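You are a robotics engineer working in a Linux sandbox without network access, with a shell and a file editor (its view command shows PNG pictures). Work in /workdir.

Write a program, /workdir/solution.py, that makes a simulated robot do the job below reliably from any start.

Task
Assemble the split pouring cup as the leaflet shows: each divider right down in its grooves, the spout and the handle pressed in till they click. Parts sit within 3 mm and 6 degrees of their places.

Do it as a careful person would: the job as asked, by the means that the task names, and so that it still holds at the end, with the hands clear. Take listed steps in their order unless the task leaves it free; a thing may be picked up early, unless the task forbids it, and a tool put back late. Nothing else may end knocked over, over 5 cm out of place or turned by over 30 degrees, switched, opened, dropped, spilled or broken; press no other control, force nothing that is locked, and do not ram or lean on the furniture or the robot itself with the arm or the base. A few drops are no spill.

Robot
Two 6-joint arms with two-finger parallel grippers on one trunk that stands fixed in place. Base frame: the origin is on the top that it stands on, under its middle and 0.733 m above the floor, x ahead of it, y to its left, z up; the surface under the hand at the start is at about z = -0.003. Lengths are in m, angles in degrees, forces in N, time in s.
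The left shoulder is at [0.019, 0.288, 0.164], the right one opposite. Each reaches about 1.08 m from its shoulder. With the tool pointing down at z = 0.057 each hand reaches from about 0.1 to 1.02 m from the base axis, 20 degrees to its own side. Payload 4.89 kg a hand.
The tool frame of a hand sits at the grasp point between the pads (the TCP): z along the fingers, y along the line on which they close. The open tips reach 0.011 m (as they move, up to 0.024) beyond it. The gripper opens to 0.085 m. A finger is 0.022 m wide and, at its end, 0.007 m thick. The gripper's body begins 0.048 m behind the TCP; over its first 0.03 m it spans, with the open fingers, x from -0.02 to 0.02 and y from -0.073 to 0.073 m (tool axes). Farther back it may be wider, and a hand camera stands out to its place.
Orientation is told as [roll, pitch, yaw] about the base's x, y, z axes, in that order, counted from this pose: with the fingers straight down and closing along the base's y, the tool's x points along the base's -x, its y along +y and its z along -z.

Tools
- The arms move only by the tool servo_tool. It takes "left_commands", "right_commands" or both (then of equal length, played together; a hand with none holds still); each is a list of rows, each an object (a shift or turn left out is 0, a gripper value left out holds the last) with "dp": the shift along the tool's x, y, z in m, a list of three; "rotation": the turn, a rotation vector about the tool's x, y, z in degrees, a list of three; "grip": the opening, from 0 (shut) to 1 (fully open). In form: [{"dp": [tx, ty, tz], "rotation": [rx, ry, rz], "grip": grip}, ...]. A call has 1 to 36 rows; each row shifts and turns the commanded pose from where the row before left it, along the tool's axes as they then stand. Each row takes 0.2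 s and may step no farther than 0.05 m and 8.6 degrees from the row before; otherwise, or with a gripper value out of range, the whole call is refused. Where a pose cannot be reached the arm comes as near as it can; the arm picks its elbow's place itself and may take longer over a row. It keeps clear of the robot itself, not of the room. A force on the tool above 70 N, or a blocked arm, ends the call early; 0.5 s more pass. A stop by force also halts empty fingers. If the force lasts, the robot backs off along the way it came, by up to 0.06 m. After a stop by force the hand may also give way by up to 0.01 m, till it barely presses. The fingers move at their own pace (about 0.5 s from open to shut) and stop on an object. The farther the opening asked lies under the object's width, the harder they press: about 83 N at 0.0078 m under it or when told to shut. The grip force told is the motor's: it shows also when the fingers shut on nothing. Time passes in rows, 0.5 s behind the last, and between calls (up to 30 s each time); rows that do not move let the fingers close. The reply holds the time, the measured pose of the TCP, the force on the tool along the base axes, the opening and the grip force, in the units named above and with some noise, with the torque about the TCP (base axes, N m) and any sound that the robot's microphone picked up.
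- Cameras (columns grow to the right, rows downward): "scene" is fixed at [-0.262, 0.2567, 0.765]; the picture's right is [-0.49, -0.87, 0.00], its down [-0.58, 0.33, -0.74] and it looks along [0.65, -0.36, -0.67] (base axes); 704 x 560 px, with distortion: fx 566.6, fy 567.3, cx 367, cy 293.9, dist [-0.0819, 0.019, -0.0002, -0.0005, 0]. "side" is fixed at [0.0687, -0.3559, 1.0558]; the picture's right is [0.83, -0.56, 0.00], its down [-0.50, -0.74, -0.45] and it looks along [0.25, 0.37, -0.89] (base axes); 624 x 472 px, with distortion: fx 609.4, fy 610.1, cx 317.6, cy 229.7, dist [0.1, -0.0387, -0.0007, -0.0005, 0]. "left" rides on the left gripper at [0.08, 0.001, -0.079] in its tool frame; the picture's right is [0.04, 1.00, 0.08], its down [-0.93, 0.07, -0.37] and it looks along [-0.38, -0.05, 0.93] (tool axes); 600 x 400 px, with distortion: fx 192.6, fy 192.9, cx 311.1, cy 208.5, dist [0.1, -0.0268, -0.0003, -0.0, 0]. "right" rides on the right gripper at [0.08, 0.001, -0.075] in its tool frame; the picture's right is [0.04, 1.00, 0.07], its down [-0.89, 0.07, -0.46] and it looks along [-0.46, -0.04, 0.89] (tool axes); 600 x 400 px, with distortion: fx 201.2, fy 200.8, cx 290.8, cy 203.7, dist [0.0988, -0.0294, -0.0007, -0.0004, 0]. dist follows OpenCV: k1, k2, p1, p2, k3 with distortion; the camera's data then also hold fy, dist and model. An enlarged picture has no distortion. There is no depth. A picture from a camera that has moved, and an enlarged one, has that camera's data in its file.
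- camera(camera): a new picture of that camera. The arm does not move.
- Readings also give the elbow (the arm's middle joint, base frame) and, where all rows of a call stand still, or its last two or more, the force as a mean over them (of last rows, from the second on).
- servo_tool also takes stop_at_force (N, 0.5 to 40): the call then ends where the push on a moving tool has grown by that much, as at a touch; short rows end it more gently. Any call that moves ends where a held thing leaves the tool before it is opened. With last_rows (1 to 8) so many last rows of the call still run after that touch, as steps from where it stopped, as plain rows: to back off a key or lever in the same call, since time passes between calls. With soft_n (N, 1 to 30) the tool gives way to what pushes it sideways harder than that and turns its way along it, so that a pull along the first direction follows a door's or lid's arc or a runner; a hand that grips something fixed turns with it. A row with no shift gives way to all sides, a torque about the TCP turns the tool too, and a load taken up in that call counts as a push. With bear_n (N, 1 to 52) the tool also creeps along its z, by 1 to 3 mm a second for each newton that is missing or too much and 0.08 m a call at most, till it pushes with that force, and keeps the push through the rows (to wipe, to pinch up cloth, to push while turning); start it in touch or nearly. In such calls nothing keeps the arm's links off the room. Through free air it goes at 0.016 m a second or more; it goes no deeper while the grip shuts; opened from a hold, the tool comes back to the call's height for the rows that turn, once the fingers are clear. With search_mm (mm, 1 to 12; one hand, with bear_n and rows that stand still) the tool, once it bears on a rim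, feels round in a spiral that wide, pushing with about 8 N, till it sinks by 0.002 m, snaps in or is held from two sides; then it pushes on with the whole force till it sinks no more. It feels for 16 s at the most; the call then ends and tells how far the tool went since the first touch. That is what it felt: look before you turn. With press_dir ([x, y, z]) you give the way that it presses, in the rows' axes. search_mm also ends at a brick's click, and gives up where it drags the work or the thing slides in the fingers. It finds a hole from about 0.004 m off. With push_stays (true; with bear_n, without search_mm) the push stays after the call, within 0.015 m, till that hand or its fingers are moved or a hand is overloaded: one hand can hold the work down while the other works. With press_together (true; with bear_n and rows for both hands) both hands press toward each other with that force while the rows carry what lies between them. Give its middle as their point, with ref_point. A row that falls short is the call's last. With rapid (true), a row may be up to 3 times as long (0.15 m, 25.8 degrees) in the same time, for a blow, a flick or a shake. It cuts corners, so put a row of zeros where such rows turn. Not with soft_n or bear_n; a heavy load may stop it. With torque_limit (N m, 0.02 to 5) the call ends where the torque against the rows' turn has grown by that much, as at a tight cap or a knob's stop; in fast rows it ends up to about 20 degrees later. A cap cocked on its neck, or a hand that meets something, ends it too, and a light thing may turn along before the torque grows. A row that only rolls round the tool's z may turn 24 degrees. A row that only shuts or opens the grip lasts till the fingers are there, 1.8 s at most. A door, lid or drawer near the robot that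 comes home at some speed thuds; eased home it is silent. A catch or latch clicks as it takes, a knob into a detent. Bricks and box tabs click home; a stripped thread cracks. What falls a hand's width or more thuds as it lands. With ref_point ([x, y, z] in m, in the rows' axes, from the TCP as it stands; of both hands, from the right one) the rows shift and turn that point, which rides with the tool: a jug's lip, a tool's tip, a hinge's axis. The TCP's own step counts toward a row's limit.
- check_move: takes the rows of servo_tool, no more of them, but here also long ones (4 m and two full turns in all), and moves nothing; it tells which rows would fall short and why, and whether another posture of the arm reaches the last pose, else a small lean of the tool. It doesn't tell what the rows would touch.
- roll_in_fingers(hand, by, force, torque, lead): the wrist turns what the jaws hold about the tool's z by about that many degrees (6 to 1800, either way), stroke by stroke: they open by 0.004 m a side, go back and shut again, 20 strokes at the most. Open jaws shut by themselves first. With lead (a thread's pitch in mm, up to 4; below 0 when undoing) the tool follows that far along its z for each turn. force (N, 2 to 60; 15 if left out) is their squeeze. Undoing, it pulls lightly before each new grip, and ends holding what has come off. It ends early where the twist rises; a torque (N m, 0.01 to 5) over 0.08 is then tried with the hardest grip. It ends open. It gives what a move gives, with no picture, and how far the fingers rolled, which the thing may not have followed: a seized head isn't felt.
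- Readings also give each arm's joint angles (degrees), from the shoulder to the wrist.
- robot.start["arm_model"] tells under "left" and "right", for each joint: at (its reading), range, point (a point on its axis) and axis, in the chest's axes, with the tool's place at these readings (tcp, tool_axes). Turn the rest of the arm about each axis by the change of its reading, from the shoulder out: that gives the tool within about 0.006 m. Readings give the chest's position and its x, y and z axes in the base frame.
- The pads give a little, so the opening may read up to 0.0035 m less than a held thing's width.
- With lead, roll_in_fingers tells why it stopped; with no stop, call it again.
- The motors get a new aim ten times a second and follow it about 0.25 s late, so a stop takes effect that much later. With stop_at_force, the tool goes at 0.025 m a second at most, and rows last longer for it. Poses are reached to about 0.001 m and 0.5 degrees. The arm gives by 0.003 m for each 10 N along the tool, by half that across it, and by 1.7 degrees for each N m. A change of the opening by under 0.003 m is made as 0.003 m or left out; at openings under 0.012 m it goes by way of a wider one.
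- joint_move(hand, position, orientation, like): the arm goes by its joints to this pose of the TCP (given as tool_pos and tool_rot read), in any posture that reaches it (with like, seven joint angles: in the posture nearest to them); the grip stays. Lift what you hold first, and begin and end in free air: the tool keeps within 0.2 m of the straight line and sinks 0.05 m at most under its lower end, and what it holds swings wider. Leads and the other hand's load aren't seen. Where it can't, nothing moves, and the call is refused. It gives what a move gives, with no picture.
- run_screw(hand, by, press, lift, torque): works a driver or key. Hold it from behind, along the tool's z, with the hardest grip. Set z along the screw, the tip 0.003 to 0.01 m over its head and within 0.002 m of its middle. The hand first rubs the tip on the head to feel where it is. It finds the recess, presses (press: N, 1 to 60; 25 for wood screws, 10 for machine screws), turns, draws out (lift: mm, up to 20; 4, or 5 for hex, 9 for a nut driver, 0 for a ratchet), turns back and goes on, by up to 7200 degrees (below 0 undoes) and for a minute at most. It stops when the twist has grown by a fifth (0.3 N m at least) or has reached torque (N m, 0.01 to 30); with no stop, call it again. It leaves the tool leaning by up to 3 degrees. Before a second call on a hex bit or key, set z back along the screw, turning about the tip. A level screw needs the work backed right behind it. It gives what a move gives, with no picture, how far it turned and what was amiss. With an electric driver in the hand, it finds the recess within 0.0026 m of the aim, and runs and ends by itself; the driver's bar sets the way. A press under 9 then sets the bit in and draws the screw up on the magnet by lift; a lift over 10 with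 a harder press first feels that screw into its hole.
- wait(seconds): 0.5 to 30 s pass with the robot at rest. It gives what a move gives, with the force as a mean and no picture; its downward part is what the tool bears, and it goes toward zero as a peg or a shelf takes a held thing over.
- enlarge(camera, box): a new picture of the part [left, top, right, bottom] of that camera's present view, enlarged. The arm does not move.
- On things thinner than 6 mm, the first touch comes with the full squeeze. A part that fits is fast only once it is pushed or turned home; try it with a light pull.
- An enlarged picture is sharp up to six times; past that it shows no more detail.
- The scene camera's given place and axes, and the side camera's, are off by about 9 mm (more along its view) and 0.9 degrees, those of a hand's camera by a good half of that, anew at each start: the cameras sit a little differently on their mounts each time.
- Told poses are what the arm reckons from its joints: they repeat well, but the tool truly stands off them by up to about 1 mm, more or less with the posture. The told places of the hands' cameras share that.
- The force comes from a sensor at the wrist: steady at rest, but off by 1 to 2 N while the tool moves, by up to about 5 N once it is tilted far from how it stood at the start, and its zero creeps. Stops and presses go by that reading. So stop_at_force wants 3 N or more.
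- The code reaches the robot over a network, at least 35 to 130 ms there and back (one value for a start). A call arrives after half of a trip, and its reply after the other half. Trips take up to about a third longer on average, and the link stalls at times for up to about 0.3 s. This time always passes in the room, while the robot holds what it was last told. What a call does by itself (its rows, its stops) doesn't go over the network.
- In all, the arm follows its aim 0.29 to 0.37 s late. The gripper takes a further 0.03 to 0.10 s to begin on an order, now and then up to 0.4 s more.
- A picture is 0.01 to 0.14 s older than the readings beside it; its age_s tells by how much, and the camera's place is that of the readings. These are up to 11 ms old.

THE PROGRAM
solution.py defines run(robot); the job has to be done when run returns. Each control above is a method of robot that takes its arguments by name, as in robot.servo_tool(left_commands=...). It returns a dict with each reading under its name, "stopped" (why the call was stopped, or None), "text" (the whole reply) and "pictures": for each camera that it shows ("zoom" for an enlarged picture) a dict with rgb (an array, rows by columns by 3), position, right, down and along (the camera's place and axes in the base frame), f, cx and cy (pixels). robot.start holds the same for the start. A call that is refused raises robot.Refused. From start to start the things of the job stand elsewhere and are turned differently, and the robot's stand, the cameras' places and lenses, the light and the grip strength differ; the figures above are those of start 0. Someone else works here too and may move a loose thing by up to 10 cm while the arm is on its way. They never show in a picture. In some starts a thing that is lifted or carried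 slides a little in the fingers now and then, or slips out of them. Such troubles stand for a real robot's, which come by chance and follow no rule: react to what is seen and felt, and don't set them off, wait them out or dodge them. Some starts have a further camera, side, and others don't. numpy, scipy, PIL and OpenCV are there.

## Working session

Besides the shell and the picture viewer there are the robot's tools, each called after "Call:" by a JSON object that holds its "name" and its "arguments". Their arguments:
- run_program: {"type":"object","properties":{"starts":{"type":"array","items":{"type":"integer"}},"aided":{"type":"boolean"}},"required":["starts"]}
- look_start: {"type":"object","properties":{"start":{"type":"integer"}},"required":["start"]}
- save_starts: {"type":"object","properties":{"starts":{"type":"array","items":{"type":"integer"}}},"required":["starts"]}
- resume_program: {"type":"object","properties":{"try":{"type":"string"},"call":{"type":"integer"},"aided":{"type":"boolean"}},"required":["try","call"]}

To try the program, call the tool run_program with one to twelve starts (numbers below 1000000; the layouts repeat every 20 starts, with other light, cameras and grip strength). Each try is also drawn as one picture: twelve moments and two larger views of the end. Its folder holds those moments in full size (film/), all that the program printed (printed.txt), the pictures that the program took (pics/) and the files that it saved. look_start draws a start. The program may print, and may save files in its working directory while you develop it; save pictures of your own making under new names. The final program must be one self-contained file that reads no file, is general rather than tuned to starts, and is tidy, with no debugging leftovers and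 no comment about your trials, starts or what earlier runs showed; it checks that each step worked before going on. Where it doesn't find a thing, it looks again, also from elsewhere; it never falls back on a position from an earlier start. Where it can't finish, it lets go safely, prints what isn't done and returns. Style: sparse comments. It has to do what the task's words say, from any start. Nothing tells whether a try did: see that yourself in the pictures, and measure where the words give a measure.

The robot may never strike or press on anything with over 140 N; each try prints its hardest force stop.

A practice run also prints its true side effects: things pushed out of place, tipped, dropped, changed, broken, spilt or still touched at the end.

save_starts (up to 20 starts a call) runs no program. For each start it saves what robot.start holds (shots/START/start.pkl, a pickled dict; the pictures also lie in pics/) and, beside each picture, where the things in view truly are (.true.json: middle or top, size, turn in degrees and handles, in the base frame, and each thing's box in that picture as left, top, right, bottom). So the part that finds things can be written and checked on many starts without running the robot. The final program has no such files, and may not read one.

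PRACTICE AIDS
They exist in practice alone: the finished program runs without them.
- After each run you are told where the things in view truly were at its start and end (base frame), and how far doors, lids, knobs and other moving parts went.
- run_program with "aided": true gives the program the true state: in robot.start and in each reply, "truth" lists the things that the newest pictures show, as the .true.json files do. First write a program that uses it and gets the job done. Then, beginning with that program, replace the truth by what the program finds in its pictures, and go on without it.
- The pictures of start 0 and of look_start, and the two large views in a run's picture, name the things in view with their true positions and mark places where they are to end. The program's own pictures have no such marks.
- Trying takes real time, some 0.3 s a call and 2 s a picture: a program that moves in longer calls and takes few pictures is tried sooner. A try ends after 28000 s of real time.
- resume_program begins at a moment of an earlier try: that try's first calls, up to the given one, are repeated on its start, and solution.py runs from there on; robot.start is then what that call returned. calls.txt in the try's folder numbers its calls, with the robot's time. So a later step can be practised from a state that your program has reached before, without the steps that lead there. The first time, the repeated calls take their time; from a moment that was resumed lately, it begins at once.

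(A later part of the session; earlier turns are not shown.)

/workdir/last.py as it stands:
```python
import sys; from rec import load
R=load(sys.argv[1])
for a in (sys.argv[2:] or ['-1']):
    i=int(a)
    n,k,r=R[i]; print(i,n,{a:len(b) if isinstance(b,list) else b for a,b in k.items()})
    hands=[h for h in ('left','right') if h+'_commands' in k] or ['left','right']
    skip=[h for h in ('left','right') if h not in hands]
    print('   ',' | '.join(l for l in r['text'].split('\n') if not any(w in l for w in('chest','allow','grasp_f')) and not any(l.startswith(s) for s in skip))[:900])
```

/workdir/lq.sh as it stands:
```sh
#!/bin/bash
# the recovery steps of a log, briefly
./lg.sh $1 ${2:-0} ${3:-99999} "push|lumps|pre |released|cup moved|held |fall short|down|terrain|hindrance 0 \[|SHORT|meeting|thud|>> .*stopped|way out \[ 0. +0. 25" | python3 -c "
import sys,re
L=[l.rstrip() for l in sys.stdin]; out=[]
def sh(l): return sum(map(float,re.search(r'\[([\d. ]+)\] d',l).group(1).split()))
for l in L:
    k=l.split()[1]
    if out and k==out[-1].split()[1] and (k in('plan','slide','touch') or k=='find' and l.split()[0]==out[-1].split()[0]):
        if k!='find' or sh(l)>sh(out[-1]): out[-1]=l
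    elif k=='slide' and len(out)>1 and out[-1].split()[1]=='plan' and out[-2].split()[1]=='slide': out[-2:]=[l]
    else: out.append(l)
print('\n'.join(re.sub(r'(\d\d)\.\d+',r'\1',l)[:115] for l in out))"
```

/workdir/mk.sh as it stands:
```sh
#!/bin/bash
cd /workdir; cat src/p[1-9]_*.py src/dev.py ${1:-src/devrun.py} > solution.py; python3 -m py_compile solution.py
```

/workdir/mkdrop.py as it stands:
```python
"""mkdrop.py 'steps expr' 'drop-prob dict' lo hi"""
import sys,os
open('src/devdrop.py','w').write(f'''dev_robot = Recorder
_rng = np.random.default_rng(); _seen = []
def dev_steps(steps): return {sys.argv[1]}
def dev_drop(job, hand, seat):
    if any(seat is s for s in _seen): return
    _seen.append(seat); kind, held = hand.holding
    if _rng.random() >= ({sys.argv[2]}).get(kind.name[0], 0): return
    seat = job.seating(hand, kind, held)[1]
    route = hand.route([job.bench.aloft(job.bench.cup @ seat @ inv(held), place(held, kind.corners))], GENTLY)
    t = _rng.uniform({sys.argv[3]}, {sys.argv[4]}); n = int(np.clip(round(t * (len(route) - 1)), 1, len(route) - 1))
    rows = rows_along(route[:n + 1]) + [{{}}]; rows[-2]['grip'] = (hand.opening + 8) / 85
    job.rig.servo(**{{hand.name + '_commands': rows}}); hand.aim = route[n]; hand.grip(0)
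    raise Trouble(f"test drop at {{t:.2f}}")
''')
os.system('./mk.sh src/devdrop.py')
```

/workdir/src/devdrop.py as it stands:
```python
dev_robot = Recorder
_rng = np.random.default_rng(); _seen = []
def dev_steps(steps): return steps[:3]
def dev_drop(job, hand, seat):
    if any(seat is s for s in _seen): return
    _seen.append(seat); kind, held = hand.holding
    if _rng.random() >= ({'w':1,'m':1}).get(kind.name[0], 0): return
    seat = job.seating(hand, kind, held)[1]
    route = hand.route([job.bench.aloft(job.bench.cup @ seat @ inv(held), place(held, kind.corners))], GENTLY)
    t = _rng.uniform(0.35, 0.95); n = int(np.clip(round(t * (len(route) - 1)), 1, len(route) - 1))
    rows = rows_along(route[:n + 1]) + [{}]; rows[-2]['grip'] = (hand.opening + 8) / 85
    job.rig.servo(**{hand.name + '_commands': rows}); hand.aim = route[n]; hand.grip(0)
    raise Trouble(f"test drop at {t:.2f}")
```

```bash
cd /workdir && cat src/p8_*
```

```text
# ---------------------------------------------------------------- the job

class Job:
    def __init__(self, robot):
        self.rig = Rig(robot)
        self.bench = Bench(self.rig)
        self.seat, self.sequels, self.tried, self.misses = None, {}, [], 0

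    def approach(self, tool):
        near = tool @ pose(-RUN_UP * Z)
        return max(self.bench.aloft(near), near, key=height), near

    def staleness(self, tool):
        return 120 * sum(np.abs((tool - old)[:3, 2:] * (20, 1)).max() < 6 for old in self.tried)

    def seating(self, hand, kind, held):
        """(Effort, seat) for the best way round that the part may go in; the other hand needs room to watch."""
        bench, options = self.bench, []
        for turn in (0, 180) if kind.is_divider else (0,):
            seat = self.seat @ pose(turn=turn * Z)
            tool = bench.cup @ seat @ inv(held)
            options.append((bench.effort(hand, tool) + 1000 * max(bench.lean_inward(hand, tool) - 0.3, 0), seat))
        return cheapest(options)[0]

    def meetings(self, giver, kind, held, width):
        """(Effort, the part's pose, the other hand's grip) for each way to hand the part over."""
        bench, taker, options = self.bench, self.rig.other(giver), []
        for grip in kind.grips:
            giving, taking = inv(held)[:3, 2], grip.tool[:3, 2]
            angle = angle_between(giving, taking)
            cost = grip.cost + self.sequel(taker, kind, grip)
            fingers = place(inv(held @ grip.tool), gripper_points(round(width)))
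            if cost > TOO_HARD or not 60 < angle < 170 or clashes(fingers, grip.width, grip.opening, 2):
                continue
            upright = inv(from_axes(kind.middle, giver.side * unit(taking - giving), -unit(giving + taking)))
            for yaw, level in itertools.product((0, -30, 30), (185, 240)):
                frame = bench.board @ pose((50, 0, level), yaw * Z) @ upright
                tools = frame @ inv(held), frame @ grip.tool
                if all(height(tool) > height(bench.aloft(tool)) + 10 for tool in tools):
                    effort = bench.effort(giver, tools[0]) + bench.effort(taker, tools[1] @ pose(-70 * Z))
                    options.append((cost + effort + (angle + abs(yaw) + level - 185) / 4, frame, grip))
        return cheapest(options)

    def sequel(self, hand, kind, grip):
        """The effort of getting the part from this grip into its seat."""
        if (hand, grip) not in self.sequels:
            held = inv(grip.tool)
            ways = [self.seating(hand, kind, held)] if grip in kind.grips else self.meetings(hand, kind, held, grip.width)
            self.sequels[hand, grip] = ways[0][0] if ways else np.inf
        return self.sequels[hand, grip]

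    def choose_grasp(self, terrain, frame, limit=CLEAR):
        """The best way to take the part in this pose, or None."""
        bench, kind, plans = self.bench, terrain.kind, []
        options = [(cost + self.staleness(frame @ grip.tool), grip) for cost, grip in terrain.open_grips(frame, limit)]
        for (cost, grip), hand in itertools.product(cheapest(options)[:24], self.rig.hands):
            tool = frame @ grip.tool
            lifted = bench.aloft(tool, place(inv(grip.tool), kind.corners))
            effort = bench.effort(hand, tool, lifted)
            if effort < TOO_HARD and self.sequel(hand, kind, grip) < TOO_HARD:
                plans.append((cost + effort + self.sequel(hand, kind, grip), Grasp(hand, grip, tool), lifted))
        for cost, grasp, lifted in cheapest(plans)[:12]:
            hand, grip, tool = grasp; log('plan', cost, hand.name, grip in kind.grips, grip.width, 'hindrance', terrain.hindrance(tool, grip.width, grip.opening), place(grip.tool, tip_reach(grip.width) * Z), grip.tool[:3, 2], hand.yaw_and_lean(tool))
            if bench.reachable(grasp.hand, *self.approach(grasp.tool), grasp.tool, lifted):
                return grasp
        return None

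    def squeeze(self, hand, grip, by=8):
        hand.grip(grip.width - by)
        log('gripped', hand.name, hand.opening, grip.width, hand.force, hand.reading('grasp_force'))
        if abs(hand.opening - grip.width) > 1.1 + grip.width / 25 or hand.reading("grasp_force") < 10:
            raise Trouble("the grip missed")

    def close_on(self, hand, grip, tool):
        hand.settle(tool @ pose(-RUN_UP * Z))
        if hand.move(tool, step=3, touch=5) and (inv(tool) @ hand.pose)[2, 3] < -2.5:
            raise Trouble("the fingers met something on their way")
        self.squeeze(hand, grip)

    def leader(self, options):
        """(Hand, option) for the best of these (cost, tool poses, ...) that a hand can follow, or None."""
        plans = [(option[0] + self.bench.effort(hand, *option[1][::3], option[1][-1]), hand, option)
                 for option, hand in itertools.product(cheapest(options)[:40], self.rig.hands)
                 if np.ptp([hand.yaw_and_lean(tool)[0] for tool in option[1]]) < 200]
        for cost, hand, (_, tools, *more) in cheapest(plans)[:6]:
            log('touch', cost, hand.name, hand.yaw_and_lean(tools[0])[0], hand.yaw_and_lean(tools[-1]), self.bench.on_board(tools[0][:3, 3]), self.bench.on_board(tools[-1][:3, 3]))
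            if cost < 2 * TOO_HARD and self.bench.reachable(hand, self.bench.aloft(tools[0]), *tools):
                return hand, tools, *more
        return None

    def land(self, hand, tool, opening, highest):
        """Comes down on what lies a few mm under the tips at this pose: the displacement to where they touch."""
        self.bench.overview = []
        self.tried.append(tool)
        hand.move(self.bench.aloft(tool), opening=opening)
        hand.settle(self.bench.aloft(tool))
        touched = hand.move(tool, step=4, touch=6) or hand.move(pose(-12 * Z) @ tool, step=1.2, touch=4)
        log('touched', touched, height(hand.pose) - height(tool), opening)
        if not touched or lowest_point(hand.pose, opening) > highest:
            raise Trouble("the finger tips didn't land where they should")
        return pose((height(hand.pose) - height(tool)) * Z)

    def slide(self, terrain, goals, to_grip=True):
        """Slides a flat divider under the finger tips to one of the goals: its new pose, or None if there is no way."""
        for path in terrain.free_paths(goals):
            options, turn = [], norm(turn_of(path[-1]))
            holds = [(52, 0 * X), (26, 0 * X), (26, X), (26, -X), (26, Z), (26, -Z)]
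            for (opening, aside), yaw, pitch in itertools.product(holds, range(0, 360, 30), (0, 15)):
                spot = place(terrain.frame, terrain.kind.depth / 2 * Z + 12 * aside)
                tools = [step @ tips_over(spot, yaw, pitch, opening) for step in path]
                hindrance = max(terrain.hindrance(tool, opening) for tool in tools[::2])
                if hindrance < 1.3 * CLEAR and self.bench.bears(tools[-1], opening):
                    options.append((hindrance + 15 * norm(aside) + pitch + 100 * min(turn, 40) / opening, tools, opening))
            frame = path[-1] @ terrain.frame
            plan = options and (not to_grip or self.choose_grasp(terrain, frame)) and self.leader(options)
            if plan:
                hand, tools, opening = plan
                down = self.land(hand, tools[0], opening, terrain.middle[2] + 6)
                hand.wipe([down @ tool for tool in tools], 6 if terrain.on_cup else 18)
                self.lift(hand)
                return frame
        return None

    def shove(self, terrain):
        """Pushes the part from behind, toward the open front of the board: its new pose, or None if there is no way."""
        bench, options, opening = self.bench, [], 10
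        for yaw, length in itertools.product(bench.yaw + np.arange(0, 360, 20), (45, 90)):
            way = toward(yaw)
            goal = terrain.middle + length * way
            if bench.inside_edge(goal) < 45:
                continue
            x, y, _ = bench.on_board(goal)
            swept = terrain.outline + np.linspace(0 * way, length * way, length // 10)[:, None]
            cost = 600 * (terrain.crowding(swept) ** 4).mean() + np.hypot(x + 115, y) + x
            if not terrain.kind.is_divider and not any(terrain.open_grips(pose(length * way) @ terrain.frame)):
                cost += 200
            spot = terrain.middle + (((terrain.points - terrain.middle) @ way).min() - 24) * way
            spot[2] = height(bench.board)
            for turn, pitch in itertools.product((0, 90, 180, 270), (0, 15)):
                tools = [pose(t * way) @ tips_over(spot, yaw + turn, pitch, opening) for t in np.linspace(0, length + 10, 7)]
                hindrance = max(terrain.hindrance(tool, opening) for tool in tools)
                if hindrance < 1.5 * CLEAR and bench.bears(tools[0], opening):
                    options.append((cost + hindrance ** 2 / 40 + pitch + self.staleness(tools[0]), tools, pose(length * way)))
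        plan = self.leader(options)
        if plan:
            hand, tools, shift = plan
            down = pose(1.2 * Z) @ self.land(hand, tools[0], opening, height(bench.board) + 4)
            hand.move(*(down @ tool for tool in tools), step=5, touch=8)
            self.lift(hand)
            return shift @ terrain.frame
        return None

    def ferry(self, terrain):
        """Nips a divider's tab with the very tips, which holds for a short way, and lays it on the board's edge."""
        bench, grip = self.bench, terrain.tab_grip
        nips = [nip for nip in terrain.nips() if terrain.hindrance(nip, grip.opening) < CLEAR]
        up = pose(-terrain.level * Z)
        shifts = [up @ terrain.shifting(shift) for shift in terrain.shifts_to_edge()]
        shifts.sort(key=lambda shift: norm(turn_of(shift)) + norm(place(shift, terrain.middle) - terrain.middle) / 4
                    + 30 * terrain.crowding(place(pose(12 * Z) @ shift, terrain.outline)).sum())
        for shift in shifts[:12]:
            frame = shift @ terrain.frame
            plan = nips and (not terrain.flat or self.choose_grasp(terrain, frame)) and self.leader(
                [(0, [nip, bench.aloft(nip), bench.aloft(shift @ nip), shift @ nip]) for nip in nips])
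            if plan:
                hand, (nip, *way) = plan
                nip = self.land(hand, nip, grip.opening, terrain.points[:, 2].min() + 4) @ nip
                hand.move(pose(-2.5 * Z) @ nip)
                self.squeeze(hand, grip, 4)
                hand.move(*way[:2], pose(60 * Z) @ shift @ nip)
                hand.move(pose(6 * Z) @ shift @ nip, step=5, touch=6)
                hand.let_go(8)
                self.lift(hand)
                return frame
        return None

    def rearrangements(self, terrain, attempt):
        """Tries one means after another to make the part easier to grip; each gives its new pose or None."""
        if terrain.on_cup and terrain.flat:
            yield self.slide(terrain, 25 * toward(np.arange(0, 360, 20)))
        if terrain.on_cup or terrain.standing:
            return
        can_nip = terrain.kind.is_divider and terrain.slope < 20
        if can_nip and attempt % 4 == 3:
            yield self.ferry(terrain)
        if terrain.level > -7:
            yield self.slide(terrain, terrain.shifts_to_edge()) if terrain.flat else self.shove(terrain)
        if can_nip:
            yield self.ferry(terrain)
        if terrain.flat:
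            yield self.slide(terrain, terrain.shifts_to_free_tab(), to_grip=False)
            yield self.shove(terrain)

    def find_grasp(self, kind):
        """Finds such a part and, if need be, rearranges it till it can be gripped: (terrain, grasp)."""
        expected = None
        for attempt in range(12):
            terrain = Terrain(self.bench, kind, self.bench.find(kind, expected))
            log('terrain', terrain.standing, terrain.slope, terrain.on_cup)
            grasp = self.misses < 2 and self.choose_grasp(terrain, terrain.frame, CLEAR * (1.3 if terrain.slope > 25 else 1))
            if not grasp:
                expected = next((frame for frame in self.rearrangements(terrain, attempt) if frame is not None), None)
                grasp = expected is None and self.choose_grasp(terrain, terrain.frame, 2 * CLEAR)
            if grasp:
                return terrain, grasp
            self.misses = 0
        raise Lost(f"the {kind.name} can't be gripped where it lies")

    def pick_up(self, kind):
        """Finds such a part and lifts it: (the hand, its grip)."""
        terrain, (hand, grip, tool) = self.find_grasp(kind)
        frame, floor, _ = terrain.found
        hand.move(*self.approach(tool), opening=grip.opening)
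        self.tried.append(tool)
        self.misses += 1
        view = hand.look(terrain.points, 10)
        dev_fit('pre', [view], kind, frame, match_part(view, kind, frame, 3, floor).share(frame, within=2), self.bench.board)
        if match_part(view, kind, frame, 3, floor).share(frame, within=2) < 0.25:
            raise (CupMoved if terrain.standing else Trouble)(f"the {kind.name} has moved")
        self.close_on(hand, grip, tool)
        held = inv(hand.pose) @ frame
        log('way out', terrain.way_out(tool))
        if hand.move(pose(terrain.way_out(tool)) @ tool, step=5, touch=10):
            raise Trouble(f"the {kind.name} sticks")
        self.tried, self.misses, hand.holding = [], 0, Hold(kind, held)
        self.lift(hand)
        return hand, grip

    def lift(self, hand):
        goal = self.bench.aloft(hand.pose, hand.load)
        if height(goal) > height(hand.pose) + 2:
            hand.move(goal, step=GENTLY)

    def carry(self, hand, goal):
        way = [max(self.bench.aloft(tool, hand.load), tool, key=height) for tool in hand.route([goal], GENTLY)[3:-1:3]]
        hand.move(*way, goal, step=GENTLY)

    def hand_over(self, giver):
        taker, (kind, held) = self.rig.other(giver), giver.holding
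        for effort, frame, grip in self.meetings(giver, kind, held, giver.opening)[:30]:
            posts = [frame @ grip.tool @ pose((0, aside, -90)) for aside in (-55, 55)]
            log('meeting', effort, height(frame), giver.yaw_and_lean(frame @ inv(held)), taker.yaw_and_lean(frame @ grip.tool))
            if effort < TOO_HARD and self.rig.can_move({giver: [frame @ inv(held)], taker: posts + [frame @ grip.tool]}):
                break
        else:
            raise Trouble("the hands can't meet")
        self.carry(giver, frame @ inv(held))
        views = []
        for post in posts:
            taker.move(post, opening=85)
            views.append(taker.look(place(frame, kind.corners), 20))
        views.append(giver.look(place(frame, kind.corners), 15))
        frame, shares = locate_part(views, kind, [giver.pose @ held])
        dev_fit('meet', views, kind, frame, shares, giver.pose @ held)
        if shares.mean() < 0.35:
            raise Trouble(f"the {kind.name} isn't seen in the hand")
        taker.move(frame @ grip.tool @ pose(-RUN_UP * Z), step=GENTLY, opening=grip.opening)
        self.close_on(taker, grip, frame @ grip.tool)
        taker.holding = Hold(kind, inv(taker.pose) @ frame)
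        giver.let_go(12)
        giver.move(giver.pose @ pose(-60 * Z), step=12)
        giver.move(pose(80 * (Z + giver.side * self.bench.board[:3, 1])) @ giver.pose, leeway=60)
        self.bench.rest(giver)
        return taker

    def measure_held(self, hand, turning):
        """The other hand views the held part together with the cup, so that its own errors cancel."""
        kind, held = hand.holding
        for turns in ((0,), (0, -25, 25), (0, -50, -25, 25, 50)):
            views = self.bench.watch(self.rig.other(hand), place(hand.pose @ held, kind.corners))
            tips = hand.pose @ pose(18 * Z)
            guesses = [tips @ pose(turn=turn * Y) @ inv(tips) @ hand.pose @ held for turn in turns]
            frame, shares = locate_part(views, kind, guesses)
            dev_fit('held', views, kind, frame, shares, hand.pose @ held)
            if shares.min() > 0.45:
                hand.holding = Hold(kind, inv(hand.pose) @ frame)
                if not self.bench.refit_cup(views, placed(frame, kind.shape), turning):
                    raise CupMoved("the cup isn't where it was")
                return
        raise Trouble(f"the {kind.name} isn't seen in the hand")

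    def rise_over(self, hand, home):
        return (hand.pose - home)[:3, 3] @ self.bench.cup[:3, 2]

    def push_home(self, hand, kind, home):
        """Pushes down step by step till the part clicks or stands firm."""
        start, idle, up = hand.pose, hand.force, self.bench.cup[:3, 2]
        for depth in np.arange(2.5, kind.depth + 20, 2.5):
            rise = self.rise_over(hand, home)
            limit = 55 if not kind.is_divider else 25 if rise > 1.5 else 10
            if self.rig.clicked or rise < -3 or (hand.force - idle) @ up > limit:
                break
            hand.move(pose(-depth * up) @ start, touch=30)
            log('  push', depth, self.rise_over(hand, home), hand.force)
        hand.move(hand.pose)

    def put_in(self, hand):
        bench, kind = self.bench, hand.holding.kind
        _, seat = self.seating(hand, kind, hand.holding.held)

        def tool(rise, aside=0 * Z):
            return bench.cup @ seat @ pose(rise * Z + aside) @ inv(hand.holding.held)

        for aside in 1.5 * np.array([0 * Y, 0 * Y, Y, -Y, X, -X]):
            self.carry(hand, bench.aloft(tool(kind.depth), hand.load))
            self.measure_held(hand, turning=True)
            hand.move(tool(kind.depth + 24), step=GENTLY)
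            hand.settle(tool(kind.depth + 9))
            self.measure_held(hand, turning=False)  # this low, the hand shades the sockets
            hand.settle(tool(kind.depth + 4, aside))
            short = kind.depth - lowest_point(inv(hand.holding.held), hand.opening) if kind.is_divider else 0
            hand.move(tool(short + 3 if short > 1 else -2, aside), step=2.5 if kind.is_divider else 1.5, touch=5)
            log('down', short, self.rise_over(hand, tool(0)), hand.force)
            if self.rise_over(hand, tool(0)) < kind.depth - 6:
                break
            hand.move(pose(10 * Z) @ hand.pose, step=5)
        else:
            raise Trouble(f"the {kind.name} doesn't go in")
        if short <= 1 and abs(inv(hand.holding.held)[1, 3]) < 6:  # other grips meet the rim or push askew
            self.push_home(hand, kind, tool(0))
        hand.let_go(3.5)
        hand.move(hand.pose @ pose(-10 * Z), step=3)
        hand.move(hand.pose @ pose(-25 * Z), step=5, opening=hand.opening + 4)
        hand.move(pose(85 * Z) @ hand.pose)

    def press_from_above(self, hand, kind, seat, rise):
        home = tool_pose(place(self.bench.cup @ seat, kind.crown) + tip_reach(0) * Z, self.bench.yaw)
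        hand.move(pose((rise + 60) * Z) @ home, pose((rise + 10) * Z) @ home, step=GENTLY, opening=0)
        hand.move(pose(-2 * Z) @ home, step=2, touch=5)
        self.push_home(hand, kind, home)
        hand.move(pose(100 * Z) @ hand.pose, step=GENTLY)

    def rise_in_seat(self, watcher, kind, seat):
        """How far above its end position the part stands in its seat; None if it isn't there."""
        bench = self.bench
        views = bench.watch(watcher, place(bench.cup @ seat, kind.corners))
        bench.refit_cup(views, placed(bench.cup @ seat, kind.shape), turning=kind.is_divider, least=0.7)
        goal = bench.cup @ seat
        floor = height(bench.cup) - 3 if kind.colour else -np.inf
        frame, shares = locate_part(views, kind, [goal], floor)
        dev_fit('seated', views, kind, frame, shares, goal)
        offset = place(inv(goal) @ frame, kind.crown) - kind.crown
        near = norm(offset[:2]) < (3 if kind.is_divider else 7) and norm(turn_of(inv(goal) @ frame)) < 12
        return offset[2] if near and shares.mean() > 0.35 else None

    def right_cup(self):
        """Takes the tipped cup by a socket and stands it upright between its blocks."""
        bench = self.bench
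        home = pose(place(bench.board, bench.scale * CUP_HEIGHT * Z), heading(bench.cup[:3, 0]) * Z)
        _, hand, grip = cheapest((bench.effort(hand, bench.cup @ grip.tool), hand, grip)
                                 for hand in self.rig.hands for grip in grips_at([SOCKET_PINCH], bench.scale))[0]
        bench.rest(self.rig.other(hand))
        hand.move(*self.approach(bench.cup @ grip.tool), opening=grip.opening)
        self.close_on(hand, grip, bench.cup @ grip.tool)
        hand.move(pose(25 * Z) @ hand.pose, pose(25 * Z) @ home @ grip.tool, step=3, touch=15)
        hand.move(pose(-4 * Z) @ home @ grip.tool, step=1.5, touch=5)
        hand.let_go(10)
        hand.move(pose(120 * Z) @ hand.pose, step=10)
        if not bench.refit_cup(bench.watch(self.rig.other(hand), home[None, :3, 3]), [], False, home):
            raise CupMoved("the cup isn't where it was put")

    def set_down(self, hand):
        """Lays what the hand holds on the free board in front of the cup."""
        bench = self.bench
        bench.rest(self.rig.other(hand))
        tool = tool_pose((0, 0, 0), bench.yaw)
        tool = bench.aloft(pose(place(bench.board, -130 * X) - place(tool, hand.load.mean(0))) @ tool, hand.load)
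        drop = place(tool, hand.load)[:, 2].min() - height(bench.board)
        self.carry(hand, tool)
        hand.move(pose(-(drop + 8) * Z) @ tool, step=4, touch=4)
        hand.let_go(20)
        self.lift(hand)

    def clear_hands(self):
        """Leaves both hands empty and out of the way."""
        for hand in self.rig.hands:
            if not hand.holding or hand.opening < 1 or hand.reading("grasp_force") < 5:
                hand.let_go(6)
                hand.move(hand.pose @ pose(-RUN_UP * Z), step=10, leeway=RUN_UP)
        for hand in sorted(self.rig.hands, key=lambda hand: bool(hand.holding)):
            self.lift(hand)
            if hand.holding:
                self.set_down(hand)
            self.bench.rest(hand)

    def recover(self, trouble):
        self.clear_hands()
        self.bench.overview = []
        if isinstance(trouble, CupMoved):
            self.bench.survey_cup()

    def install(self, kind, seat):
        self.seat, self.sequels = seat, {}
        hand, pressed, trouble, rightings = None, False, None, 0
        for _ in range(20):
            try:
                if trouble:
                    trouble = self.recover(trouble)
                rise = self.rise_in_seat(self.rig.other(hand), kind, seat) if hand else None
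                if tilt(self.bench.cup) > 1.5 and rightings < 3:
                    rightings += 1
                    self.right_cup()
                elif rise is None:
                    hand, pressed, self.rig.clicked = None, False, False
                    hand, grip = self.pick_up(kind)
                    if grip not in kind.grips:
                        hand = self.hand_over(hand)
                    dev_drop(self, hand, seat)
                    self.put_in(hand)
                elif rise > 2 or not (kind.is_divider or pressed or self.rig.clicked):
                    self.rig.clicked = False
                    self.press_from_above(hand, kind, seat, rise)
                    pressed = True
                else:
                    return self.bench.seated.append((kind, seat))
            except Trouble as new:
                trouble = new
                print(f"{kind.name}: {trouble}")
                log('TROUBLE', trouble)
        raise Lost(f"the {kind.name} didn't stay in its place")

    def withdraw(self):
        for _ in range(3):
            try:
                return self.clear_hands()
            except (Trouble, self.rig.robot.Refused) as trouble:
                print(f"While withdrawing: {trouble}")


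def run(robot):
    job = Job(dev_robot(robot))
    bench = job.bench
    try:
        bench.survey_cup()
        for kind, seat in dev_steps(leaflet_steps(bench.scale)):
            job.install(kind, seat)
        print("The cup is assembled.")
    except (Trouble, Lost, robot.Refused) as trouble:
        undone = [kind.name for kind, _ in leaflet_steps(1)[len(bench.seated):]]
        print(f"Stopped: {trouble}. Not in place: {', '.join(undone)}.")
        log('LOST', trouble)
    if bench.cup is not None:
        job.withdraw()
```

```bash
cd /workdir && cat src/dev.py src/devrun.py lg.sh ed.py; ls runs | tail -30
```

```text
import pickle as _pickle, time as _time
np.set_printoptions(precision=2, suppress=True, linewidth=200, legacy='1.25')
_clock = [0]
def log(*a):
    with open('log.txt', 'a') as f:
        print(f'[{_clock[0]}]', *[round(float(x), 3) if isinstance(x, (float, np.floating)) else x for x in a], file=f)
class Recorder:
    def __init__(self, robot):
        self.robot, self.start, self.Refused = robot, robot.start, robot.Refused
        self.file = open('record.pkl', 'wb'); self.dump('start', {}, dict(robot.start, pictures={}))
    def dump(self, name, kw, reply):
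        reply = dict(reply, pictures={c: dict(p, rgb=cv2.imencode('.png', p['rgb'])[1]) for c, p in reply.get('pictures', {}).items()})
        _pickle.dump((name, kw, reply), self.file); self.file.flush()
    def __getattr__(self, name):
        def call(**kw):
            reply = getattr(self.robot, name)(**kw); _clock[0] += 1
            self.dump(name, kw, reply)
            extra = [l for l in reply['text'].split('\n') if not l.startswith(('left_', 'right_', 'left j', 'right j', 'chest', 'time_s', 'taken')) and 'cx and cy' not in l and 'in reach' not in l and 'as much as was asked' not in l and 'mean' not in l and 'stops so far' not in l]
            if extra: log('   >>', reply.get('time_s'), extra)
            return reply
        return call
_fits = []
def _hand(h): return dict(offset=h.offset, camera_error=h.camera_error, mount=h.mount, name=h.name, side=h.side, white=h.white)
_bench = []
def dev_state(job):
    _bench.append(job)
    _pickle.dump(dict(cup=job.cup, scale=job.scale, yaw=job.yaw, board=job.board, hands={h.name: _hand(h) for h in job.hands}), open('cal.pkl', 'wb'))
def dev_fit(tag, views, kind, frame, shares, ref):
    e = inv(ref) @ frame
    log(tag, kind.name, views[0].hand.name, np.array(shares), 'd', (place(e, kind.middle) - (0 if tag in ('find', 'pre') else kind.middle)).round(1), 'r', turn_of(e).round(1))
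    _fits.append(dict(cup=_bench[0].cup, seated=[(k.name, s) for k, s in _bench[0].seated], tag=tag, name=kind.name, frame=frame, ref=ref, shares=shares, calls=[v.call for v in views], hidden=[np.packbits(v.hidden > 0) for v in views]))
    _pickle.dump(_fits, open('fits.pkl', 'wb'))
_view_init = View.__init__
def _init(self, *a):
    _view_init(self, *a); self.call = _clock[0]
View.__init__ = _init
dev_robot = Recorder
def dev_steps(steps): return steps
def dev_drop(job, hand, seat): pass
#!/bin/bash
# lg.sh RUN [from [to [extra exclude]]]
awk -v a=${2:-0} -v b=${3:-99999} '{n=substr($1,2)+0; if(n>=a&&n<=b) print}' runs/$1/log.txt | grep -vE "askew|crown|\['stops so far[^']*'\]|${4:-zzzz}" | sed 's/; the commanded pose is now the measured one//; s/(the readings are from after the stop)//; s/array//; s/  */ /g; s/ divider//' | cut -c1-150
def sub(f,old,new):
    p=f'/workdir/src/{f}.py'; s=open(p).read()
    assert s.count(old)==1,(s.count(old),old)
    open(p,'w').write(s.replace(old,new))
def between(f,a,b,new):
    """replace from the start of a up to (not including) b"""
    p=f'/workdir/src/{f}.py'; s=open(p).read()
    assert s.count(a)==1,(s.count(a),a)
    i=s.index(a); j=s.index(b,i) if b else len(s)
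    open(p,'w').write(s[:i]+new+s[j:])
019_start4
019_start9
020_start1
020_start15
020_start7
020_start9
021_start100
021_start101
021_start102
021_start103
021_start104
021_start105
021_start106
021_start107
021_start108
021_start109
021_start110
021_start111
022_start100
022_start105
022_start110
022_start111
022_start112
022_start113
022_start114
022_start115
022_start116
022_start117
022_start118
022_start119
```

```bash
cd /workdir && python3 mkdrop.py 'steps[5:]' "{'s':1,'h':1}" 0.05 1.0 && tail -15 solution.py
```

```text
    _view_init(self, *a); self.call = _clock[0]
View.__init__ = _init
dev_robot = Recorder
_rng = np.random.default_rng(); _seen = []
def dev_steps(steps): return steps[5:]
def dev_drop(job, hand, seat):
    if any(seat is s for s in _seen): return
    _seen.append(seat); kind, held = hand.holding
    if _rng.random() >= ({'s':1,'h':1}).get(kind.name[0], 0): return
    seat = job.seating(hand, kind, held)[1]
    route = hand.route([job.bench.aloft(job.bench.cup @ seat @ inv(held), place(held, kind.corners))], GENTLY)
    t = _rng.uniform(0.05, 1.0); n = int(np.clip(round(t * (len(route) - 1)), 1, len(route) - 1))
    rows = rows_along(route[:n + 1]) + [{}]; rows[-2]['grip'] = (hand.opening + 8) / 85
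    job.rig.servo(**{hand.name + '_commands': rows}); hand.aim = route[n]; hand.grip(0)
    raise Trouble(f"test drop at {t:.2f}")
```

Call:
{"name": "run_program", "arguments": {"starts": [2,3,6,8,12,13]}}

```text
start 2: the program ran to its end; ended at 438 s after 306 calls; force stops 0; side effects: none; picture: runs/023_start2/film.png
truly, at the start (base frame, m): wide divider middle [0.333, -0.195, 0.059], turned -94.0 degrees; medium divider middle [0.361, 0.211, 0.059], turned -94.0 degrees; medium divider middle [0.328, -0.264, 0.059], turned -94.0 degrees; narrow divider middle [0.338, -0.126, 0.059], turned -94.0 degrees; narrow divider middle [0.366, 0.281, 0.059], turned -94.0 degrees; cup spout middle [0.226, -0.155, 0.047], turned -134.0 degrees; cup handle middle [0.241, 0.267, 0.051], turned -169.0 degrees; split cup leaflet middle [0.592, 0.013, 0.125], turned -94.0 degrees; split pouring cup middle [0.35, 0.044, 0.048], turned 176.0 degrees; split cup work board middle [0.32, 0.046, 0.033], turned -94.0 degrees
truly, at the end (base frame, m): wide divider middle [0.333, -0.195, 0.059], turned -94.0 degrees; medium divider middle [0.361, 0.211, 0.059], turned -94.0 degrees; medium divider middle [0.328, -0.264, 0.059], turned -94.0 degrees; narrow divider middle [0.338, -0.126, 0.059], turned -94.0 degrees; narrow divider middle [0.366, 0.281, 0.059], turned -94.0 degrees; cup spout middle [0.345, -0.03, 0.083], turned 177.0 degrees; cup handle middle [0.356, 0.122, 0.061], turned 176.0 degrees
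spout: test drop at 0.10
handle: the handle sticks
handle: test drop at 0.13
The cup is assembled.

start 3: the program ran to its end; ended at 340 s after 250 calls; force stops 0; side effects: none; picture: runs/023_start3/film.png
truly, at the start (base frame, m): wide divider middle [0.367, -0.258, 0.06], turned -94.0 degrees; medium divider middle [0.394, 0.12, 0.06], turned -94.0 degrees; medium divider middle [0.362, -0.323, 0.06], turned -94.0 degrees; narrow divider middle [0.371, -0.193, 0.06], turned -94.0 degrees; narrow divider middle [0.399, 0.185, 0.06], turned -94.0 degrees; cup spout middle [0.261, -0.212, 0.049], turned 46.0 degrees; cup handle middle [0.282, 0.173, 0.053], turned -169.0 degrees; split cup leaflet middle [0.614, -0.052, 0.131], turned -94.0 degrees; split pouring cup middle [0.383, -0.035, 0.05], turned 176.0 degrees; split cup work board middle [0.355, -0.033, 0.036], turned -94.0 degrees
truly, at the end (base frame, m): wide divider middle [0.367, -0.258, 0.06], turned -94.0 degrees; medium divider middle [0.394, 0.12, 0.06], turned -94.0 degrees; medium divider middle [0.362, -0.323, 0.06], turned -94.0 degrees; narrow divider middle [0.371, -0.193, 0.06], turned -94.0 degrees; narrow divider middle [0.399, 0.185, 0.06], turned -94.0 degrees; cup spout middle [0.378, -0.105, 0.082], turned 176.0 degrees; cup handle middle [0.388, 0.037, 0.062], turned 177.0 degrees
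spout: test drop at 0.83
spout: an arm fell short of its aim
handle: test drop at 0.25
The cup is assembled.

start 6: the program ran to its end; ended at 399 s after 269 calls; force stops 0; side effects: none; picture: runs/023_start6/film.png
truly, at the start (base frame, m): wide divider middle [0.393, -0.271, 0.059], turned -80.0 degrees; medium divider middle [0.321, 0.128, 0.059], turned -80.0 degrees; medium divider middle [0.405, -0.339, 0.059], turned -80.0 degrees; narrow divider middle [0.381, -0.203, 0.059], turned -80.0 degrees; narrow divider middle [0.308, 0.196, 0.059], turned -80.0 degrees; cup spout middle [0.28, -0.259, 0.047], turned -120.0 degrees; cup handle middle [0.191, 0.152, 0.051], turned -155.0 degrees; split cup leaflet middle [0.593, -0.007, 0.125], turned -80.0 degrees; split pouring cup middle [0.35, -0.037, 0.048], turned -170.0 degrees
truly, at the end (base frame, m): wide divider middle [0.393, -0.271, 0.059], turned -80.0 degrees; medium divider middle [0.321, 0.128, 0.059], turned -80.0 degrees; medium divider middle [0.405, -0.339, 0.059], turned -80.0 degrees; narrow divider middle [0.381, -0.203, 0.059], turned -80.0 degrees; narrow divider middle [0.308, 0.196, 0.059], turned -80.0 degrees; cup spout middle [0.363, -0.108, 0.083], turned -170.0 degrees; cup handle middle [0.336, 0.041, 0.062], turned -170.0 degrees
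spout: test drop at 0.89
handle: test drop at 0.72
The cup is assembled.

start 8: the program ran to its end; ended at 411 s after 291 calls; force stops 0; side effects: none; picture: runs/023_start8/film.png
truly, at the start (base frame, m): wide divider middle [0.385, -0.22, 0.057], turned -92.0 degrees; medium divider middle [0.398, 0.168, 0.057], turned -92.0 degrees; medium divider middle [0.382, -0.286, 0.057], turned -92.0 degrees; narrow divider middle [0.387, -0.153, 0.057], turned -92.0 degrees; narrow divider middle [0.4, 0.234, 0.057], turned -92.0 degrees; cup spout middle [0.28, -0.17, 0.045], turned 45.0 degrees; cup handle middle [0.281, 0.217, 0.049], turned -167.0 degrees; split cup leaflet middle [0.623, 0.001, 0.125], turned -92.0 degrees; split pouring cup middle [0.392, 0.009, 0.046], turned 178.0 degrees; split cup work board middle [0.364, 0.01, 0.032], turned -92.0 degrees
truly, at the end (base frame, m): wide divider middle [0.385, -0.22, 0.057], turned -92.0 degrees; medium divider middle [0.398, 0.168, 0.057], turned -92.0 degrees; medium divider middle [0.382, -0.286, 0.057], turned -92.0 degrees; narrow divider middle [0.387, -0.153, 0.057], turned -92.0 degrees; narrow divider middle [0.4, 0.234, 0.057], turned -92.0 degrees; cup spout middle [0.39, -0.062, 0.079], turned 178.0 degrees; cup handle middle [0.396, 0.083, 0.059], turned 178.0 degrees
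spout: test drop at 0.89
handle: test drop at 0.24
The cup is assembled.

start 12: the program ran to its end; ended at 363 s after 250 calls; force stops 0; side effects: none; picture: runs/023_start12/film.png
truly, at the start (base frame, m): wide divider middle [0.348, -0.242, 0.067], turned -94.0 degrees; medium divider middle [0.378, 0.162, 0.067], turned -94.0 degrees; medium divider middle [0.343, -0.312, 0.067], turned -94.0 degrees; narrow divider middle [0.353, -0.173, 0.067], turned -94.0 degrees; narrow divider middle [0.383, 0.229, 0.067], turned -94.0 degrees; cup spout middle [0.242, -0.204, 0.054], turned -134.0 degrees; cup handle middle [0.259, 0.216, 0.058], turned -169.0 degrees; split cup leaflet middle [0.608, -0.039, 0.132], turned -94.0 degrees; split pouring cup middle [0.365, -0.007, 0.055], turned 176.0 degrees; split cup work board middle [0.336, -0.004, 0.04], turned -94.0 degrees
truly, at the end (base frame, m): wide divider middle [0.348, -0.242, 0.067], turned -94.0 degrees; medium divider middle [0.378, 0.162, 0.067], turned -94.0 degrees; medium divider middle [0.343, -0.312, 0.067], turned -94.0 degrees; narrow divider middle [0.353, -0.173, 0.067], turned -94.0 degrees; narrow divider middle [0.383, 0.229, 0.067], turned -94.0 degrees; cup spout middle [0.36, -0.08, 0.09], turned 176.0 degrees; cup handle middle [0.371, 0.071, 0.069], turned 176.0 degrees
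spout: test drop at 0.26
handle: test drop at 0.36
The cup is assembled.

start 13: the program ran to its end; ended at 382 s after 267 calls; force stops 0; side effects: none; picture: runs/023_start13/film.png
truly, at the start (base frame, m): wide divider middle [0.377, -0.219, 0.061], turned -95.0 degrees; medium divider middle [0.413, 0.16, 0.061], turned -95.0 degrees; medium divider middle [0.37, -0.284, 0.061], turned -95.0 degrees; narrow divider middle [0.383, -0.155, 0.061], turned -95.0 degrees; narrow divider middle [0.419, 0.225, 0.061], turned -95.0 degrees; cup spout middle [0.278, -0.179, 0.05], turned -135.0 degrees; cup handle middle [0.302, 0.215, 0.053], turned -170.0 degrees; split cup leaflet middle [0.629, -0.019, 0.131], turned -95.0 degrees; split pouring cup middle [0.398, 0.004, 0.051], turned 175.0 degrees; split cup work board middle [0.37, 0.006, 0.037], turned -95.0 degrees
truly, at the end (base frame, m): wide divider middle [0.377, -0.219, 0.061], turned -95.0 degrees; medium divider middle [0.413, 0.16, 0.061], turned -95.0 degrees; medium divider middle [0.37, -0.284, 0.061], turned -95.0 degrees; narrow divider middle [0.383, -0.155, 0.061], turned -95.0 degrees; narrow divider middle [0.419, 0.225, 0.061], turned -95.0 degrees; cup spout middle [0.392, -0.065, 0.083], turned 174.0 degrees; cup handle middle [0.406, 0.077, 0.063], turned 174.0 degrees
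spout: test drop at 0.52
handle: test drop at 0.81
The cup is assembled.
```

```bash
cd /workdir && ./lq.sh 023_start2 150 | head -60; echo; ./lq.sh 023_start3 40 150; ./lg.sh 023_start3 | grep -B6 -A2 "fell short"
```

```text
[155] seated spout right [0.96 0.95] d [-0. 0.4 0.8] r [ 0.1 -0.1 0.8]
[161] find handle left [0.81 0.77] d [-123 215 41] r [ -2.6 2.7 105]
[167] gripped left 15 15 [0.3 0.3 0.5] 64
[168] TROUBLE the handle sticks
[190] find handle left [0.81 0.76] d [-123 215 42] r [ -2.7 2.6 105]
[199] gripped left 15 15 [ 0.9 -0.2 0.9] 53
[203] TROUBLE test drop at 0.13
[216] seated handle right [0.34 0.01] d [-6.7 8.2 -7.1] r [ 74 -27. 13]
[232] find handle left [0.31 0.02] d [-162 265 27] r [-5.9 6.6 15]
[234] find handle left [0.83 0.98 0.92] d [-167. 261 7.7] r [-89 -8.9 10]
[234] plan 283 right False 11 hindrance 13 [ 35 5. -31] [0. 1. 0.] (98, ([ 0.98, -0.55, 0. ]))
[244] gripped right 11 11 [-0.1 -0.2 0.6] 59
[253] meet handle left [0.98 0.97 0.89] d [ 0.1 -0.7 -0.1] r [-0.3 -0.1 -1. ]
[259] gripped left 15 15 [4.8 2.1 0.3] 66
[288] >> 410 ['heard: snap']
[300] seated handle right [0.68 0.86] d [0.2 0.1 0.3] r [ 0.3 -0. -0.3]

[44] find spout right [0.9 0.99] d [-108 -184 36] r [ 0.7 -0.5 139]
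[52] gripped right 36 36 [ 0.2 -0.5 0.5] 50
[56] TROUBLE test drop at 0.83
[60] TROUBLE an arm fell short of its aim
[73] seated spout left [0. 0.] d [ 51 -95 2. ] r [ 50 -15. 34]
[88] find spout right [0.38 0.4 ] d [ -92 -140 16] r [ 19 31 -165]
[90] find spout right [0.83 0.82 0.96] d [ -88 -143 9.9] r [ 45 4.8 -162]
[90] plan 192 right True 2.729 hindrance 0.0 [ 0.06 -17 7.83] [ 0.26 0. -0.97] (7.85114074359231, ([ -0.01, -16, 0.
[97] gripped right 2.7 2.729 [-0.4 -0.2 1.1] 45
[130] seated spout left [0.88 0.98] d [-0.7 0.1 1.8] r [ 0.7 -0.1 0.4]
[140] >> 192 ['heard: snap']
[149] seated spout left [1. 0.83] d [0. 0.9 0.3] r [-0.3 0.1 0.6]
[52] gripped right 36.9 36.936 [ 0.2 -0.5 0.5] 50.1
[52] way out [ 0. 0. 25.]
[55] >> 77.7 ['heard: thud', 'stopped in row 9 (right hand): the held thing left the tool']
[56] TROUBLE test drop at 0.83
[57] released 85.1 0.1 [-0.1 -0.4 -0.2]
[59] released 6.1 0.1 [-0.2 -0.5 0.2]
[60] TROUBLE an arm fell short of its aim
[61] released 85.1 0.2 [-0.7 -0.5 0.2]
[63] released 12.2 0.0 [ 0. 0. -0.2]
```

```bash
cd /workdir && ./lg.sh 023_start2 160 202; python3 last.py 023_start2 166 167 168 169 199 200 | cut -c1-260 | head -70; grep -l "sticks" runs/*/printed.txt
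```

```text
[161] find handle left [0.81 0.77] d [-123.2 215.6 41.6] r [ -2.6 2.7 105.2]
[161] terrain True 0 False
[161] plan 70.879 left True 15.523 hindrance 0 [10.42 0. 2.27] [ 0. 0. -1.] (-78.66228130814255, ([-0.48, -3.23, 0. ]))
[164] pre handle left 1.0 d [-123.2 215.6 41.6] r [ -2.6 2.7 105.2]
[167] gripped left 15.9 15.523 [0.3 0.3 0.5] 64.4
[167] way out [ 0. 0. 25.]
[168] TROUBLE the handle sticks
[169] released 22.6 0.0 [0. 0. 0.3]
[171] released 85.1 0.0 [0.1 0.4 0.2]
[184] lumps handle [(3644, -126, 221, 43), (397, 2, 168, 24), (208, 25, 183, 6), (207, 11, 158, -1), (182, 32, -309, 24)]
[190] find handle left [0.81 0.76] d [-123.2 215.5 42.7] r [ -2.7 2.6 105.2]
[190] terrain True 0 False
[190] plan 190.852 left True 15.523 hindrance 0 [10.42 0. 2.27] [ 0. 0. -1.] (-78.70182594085989, ([-0.4 , -3.21, 0. ]))
[193] pre handle left 1.0 d [-123.2 215.5 42.7] r [ -2.7 2.6 105.2]
[199] gripped left 15.9 15.523 [ 0.9 -0.2 0.9] 53.6
[199] way out [ 0. 0. 25.]
[202] >> 287.1 ['heard: thud']
166 servo_tool {'stop_at_force': 5, 'left_commands': 18}
    time_s: 239.0 | left_tool_pos: [0.2421, 0.2634, 0.0987] | left_tool_rot: [-0.6, -3.4, -78.7] | left_force: [0.3, 0.3, 0.5] | left_wrist_torque: [-0.04, 0.04, 0.01] | left_gripper_width: 0.0278 | left_joint angles: [2.5, -40.3, 0.0, 152.5, 112.4, 86.5, -76.
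167 servo_tool {'left_commands': 3}
    time_s: 240.5 | left_tool_pos: [0.2423, 0.2633, 0.099] | left_tool_rot: [-0.6, -3.4, -78.8] | left_force: [0.3, 0.3, 0.5] | left_mean force: [0.46, -0.01, 0.64] | left_wrist_torque: [-0.08, 0.03, 0.01] | left_gripper_width: 0.0159 | left_joint angles: [2.6
168 servo_tool {'stop_at_force': 10, 'left_commands': 7}
    time_s: 241.5 | left_tool_pos: [0.2421, 0.2631, 0.0996] | left_tool_rot: [-0.6, -3.4, -78.8] | left_force: [-0.1, 0.2, 1.2] | left_wrist_torque: [0.01, 0.03, -0.04] | left_gripper_width: 0.0159 | left_joint angles: [2.6, -40.4, 0.0, 152.4, 112.2, 86.6, -76
169 servo_tool {'left_commands': 3}
    time_s: 243.0 | left_tool_pos: [0.2421, 0.2631, 0.0996] | left_tool_rot: [-0.6, -3.4, -78.8] | left_force: [0.0, 0.0, 0.3] | left_mean force: [-0.03, -0.04, 0.57] | left_wrist_torque: [-0.01, 0.02, 0.0] | left_gripper_width: 0.0226 | left_joint angles: [2.
199 servo_tool {'left_commands': 3}
    time_s: 282.2 | left_tool_pos: [0.2422, 0.2626, 0.1003] | left_tool_rot: [-0.4, -3.0, -78.5] | left_force: [0.9, -0.2, 0.9] | left_mean force: [0.57, 0.08, 0.94] | left_wrist_torque: [0.01, 0.13, -0.03] | left_gripper_width: 0.0159 | left_joint angles: [3.
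200 servo_tool {'stop_at_force': 10, 'left_commands': 7}
    time_s: 284.3 | left_tool_pos: [0.2421, 0.2627, 0.1255] | left_tool_rot: [-0.4, -3.0, -78.4] | left_force: [0.6, -0.1, -1.3] | left_wrist_torque: [-0.01, 0.11, -0.01] | left_gripper_width: 0.0159 | left_joint angles: [3.3, -42.5, 0.0, 148.9, 106.8, 87.0, -
runs/015_start15/printed.txt
runs/023_start2/printed.txt
```

```bash
cd /workdir && python3 mkdrop.py 'steps' "{'w':1,'m':0.6,'n':0.6,'s':0.6,'h':0.6}" 0.05 1.0
```

```text
(no output)
```

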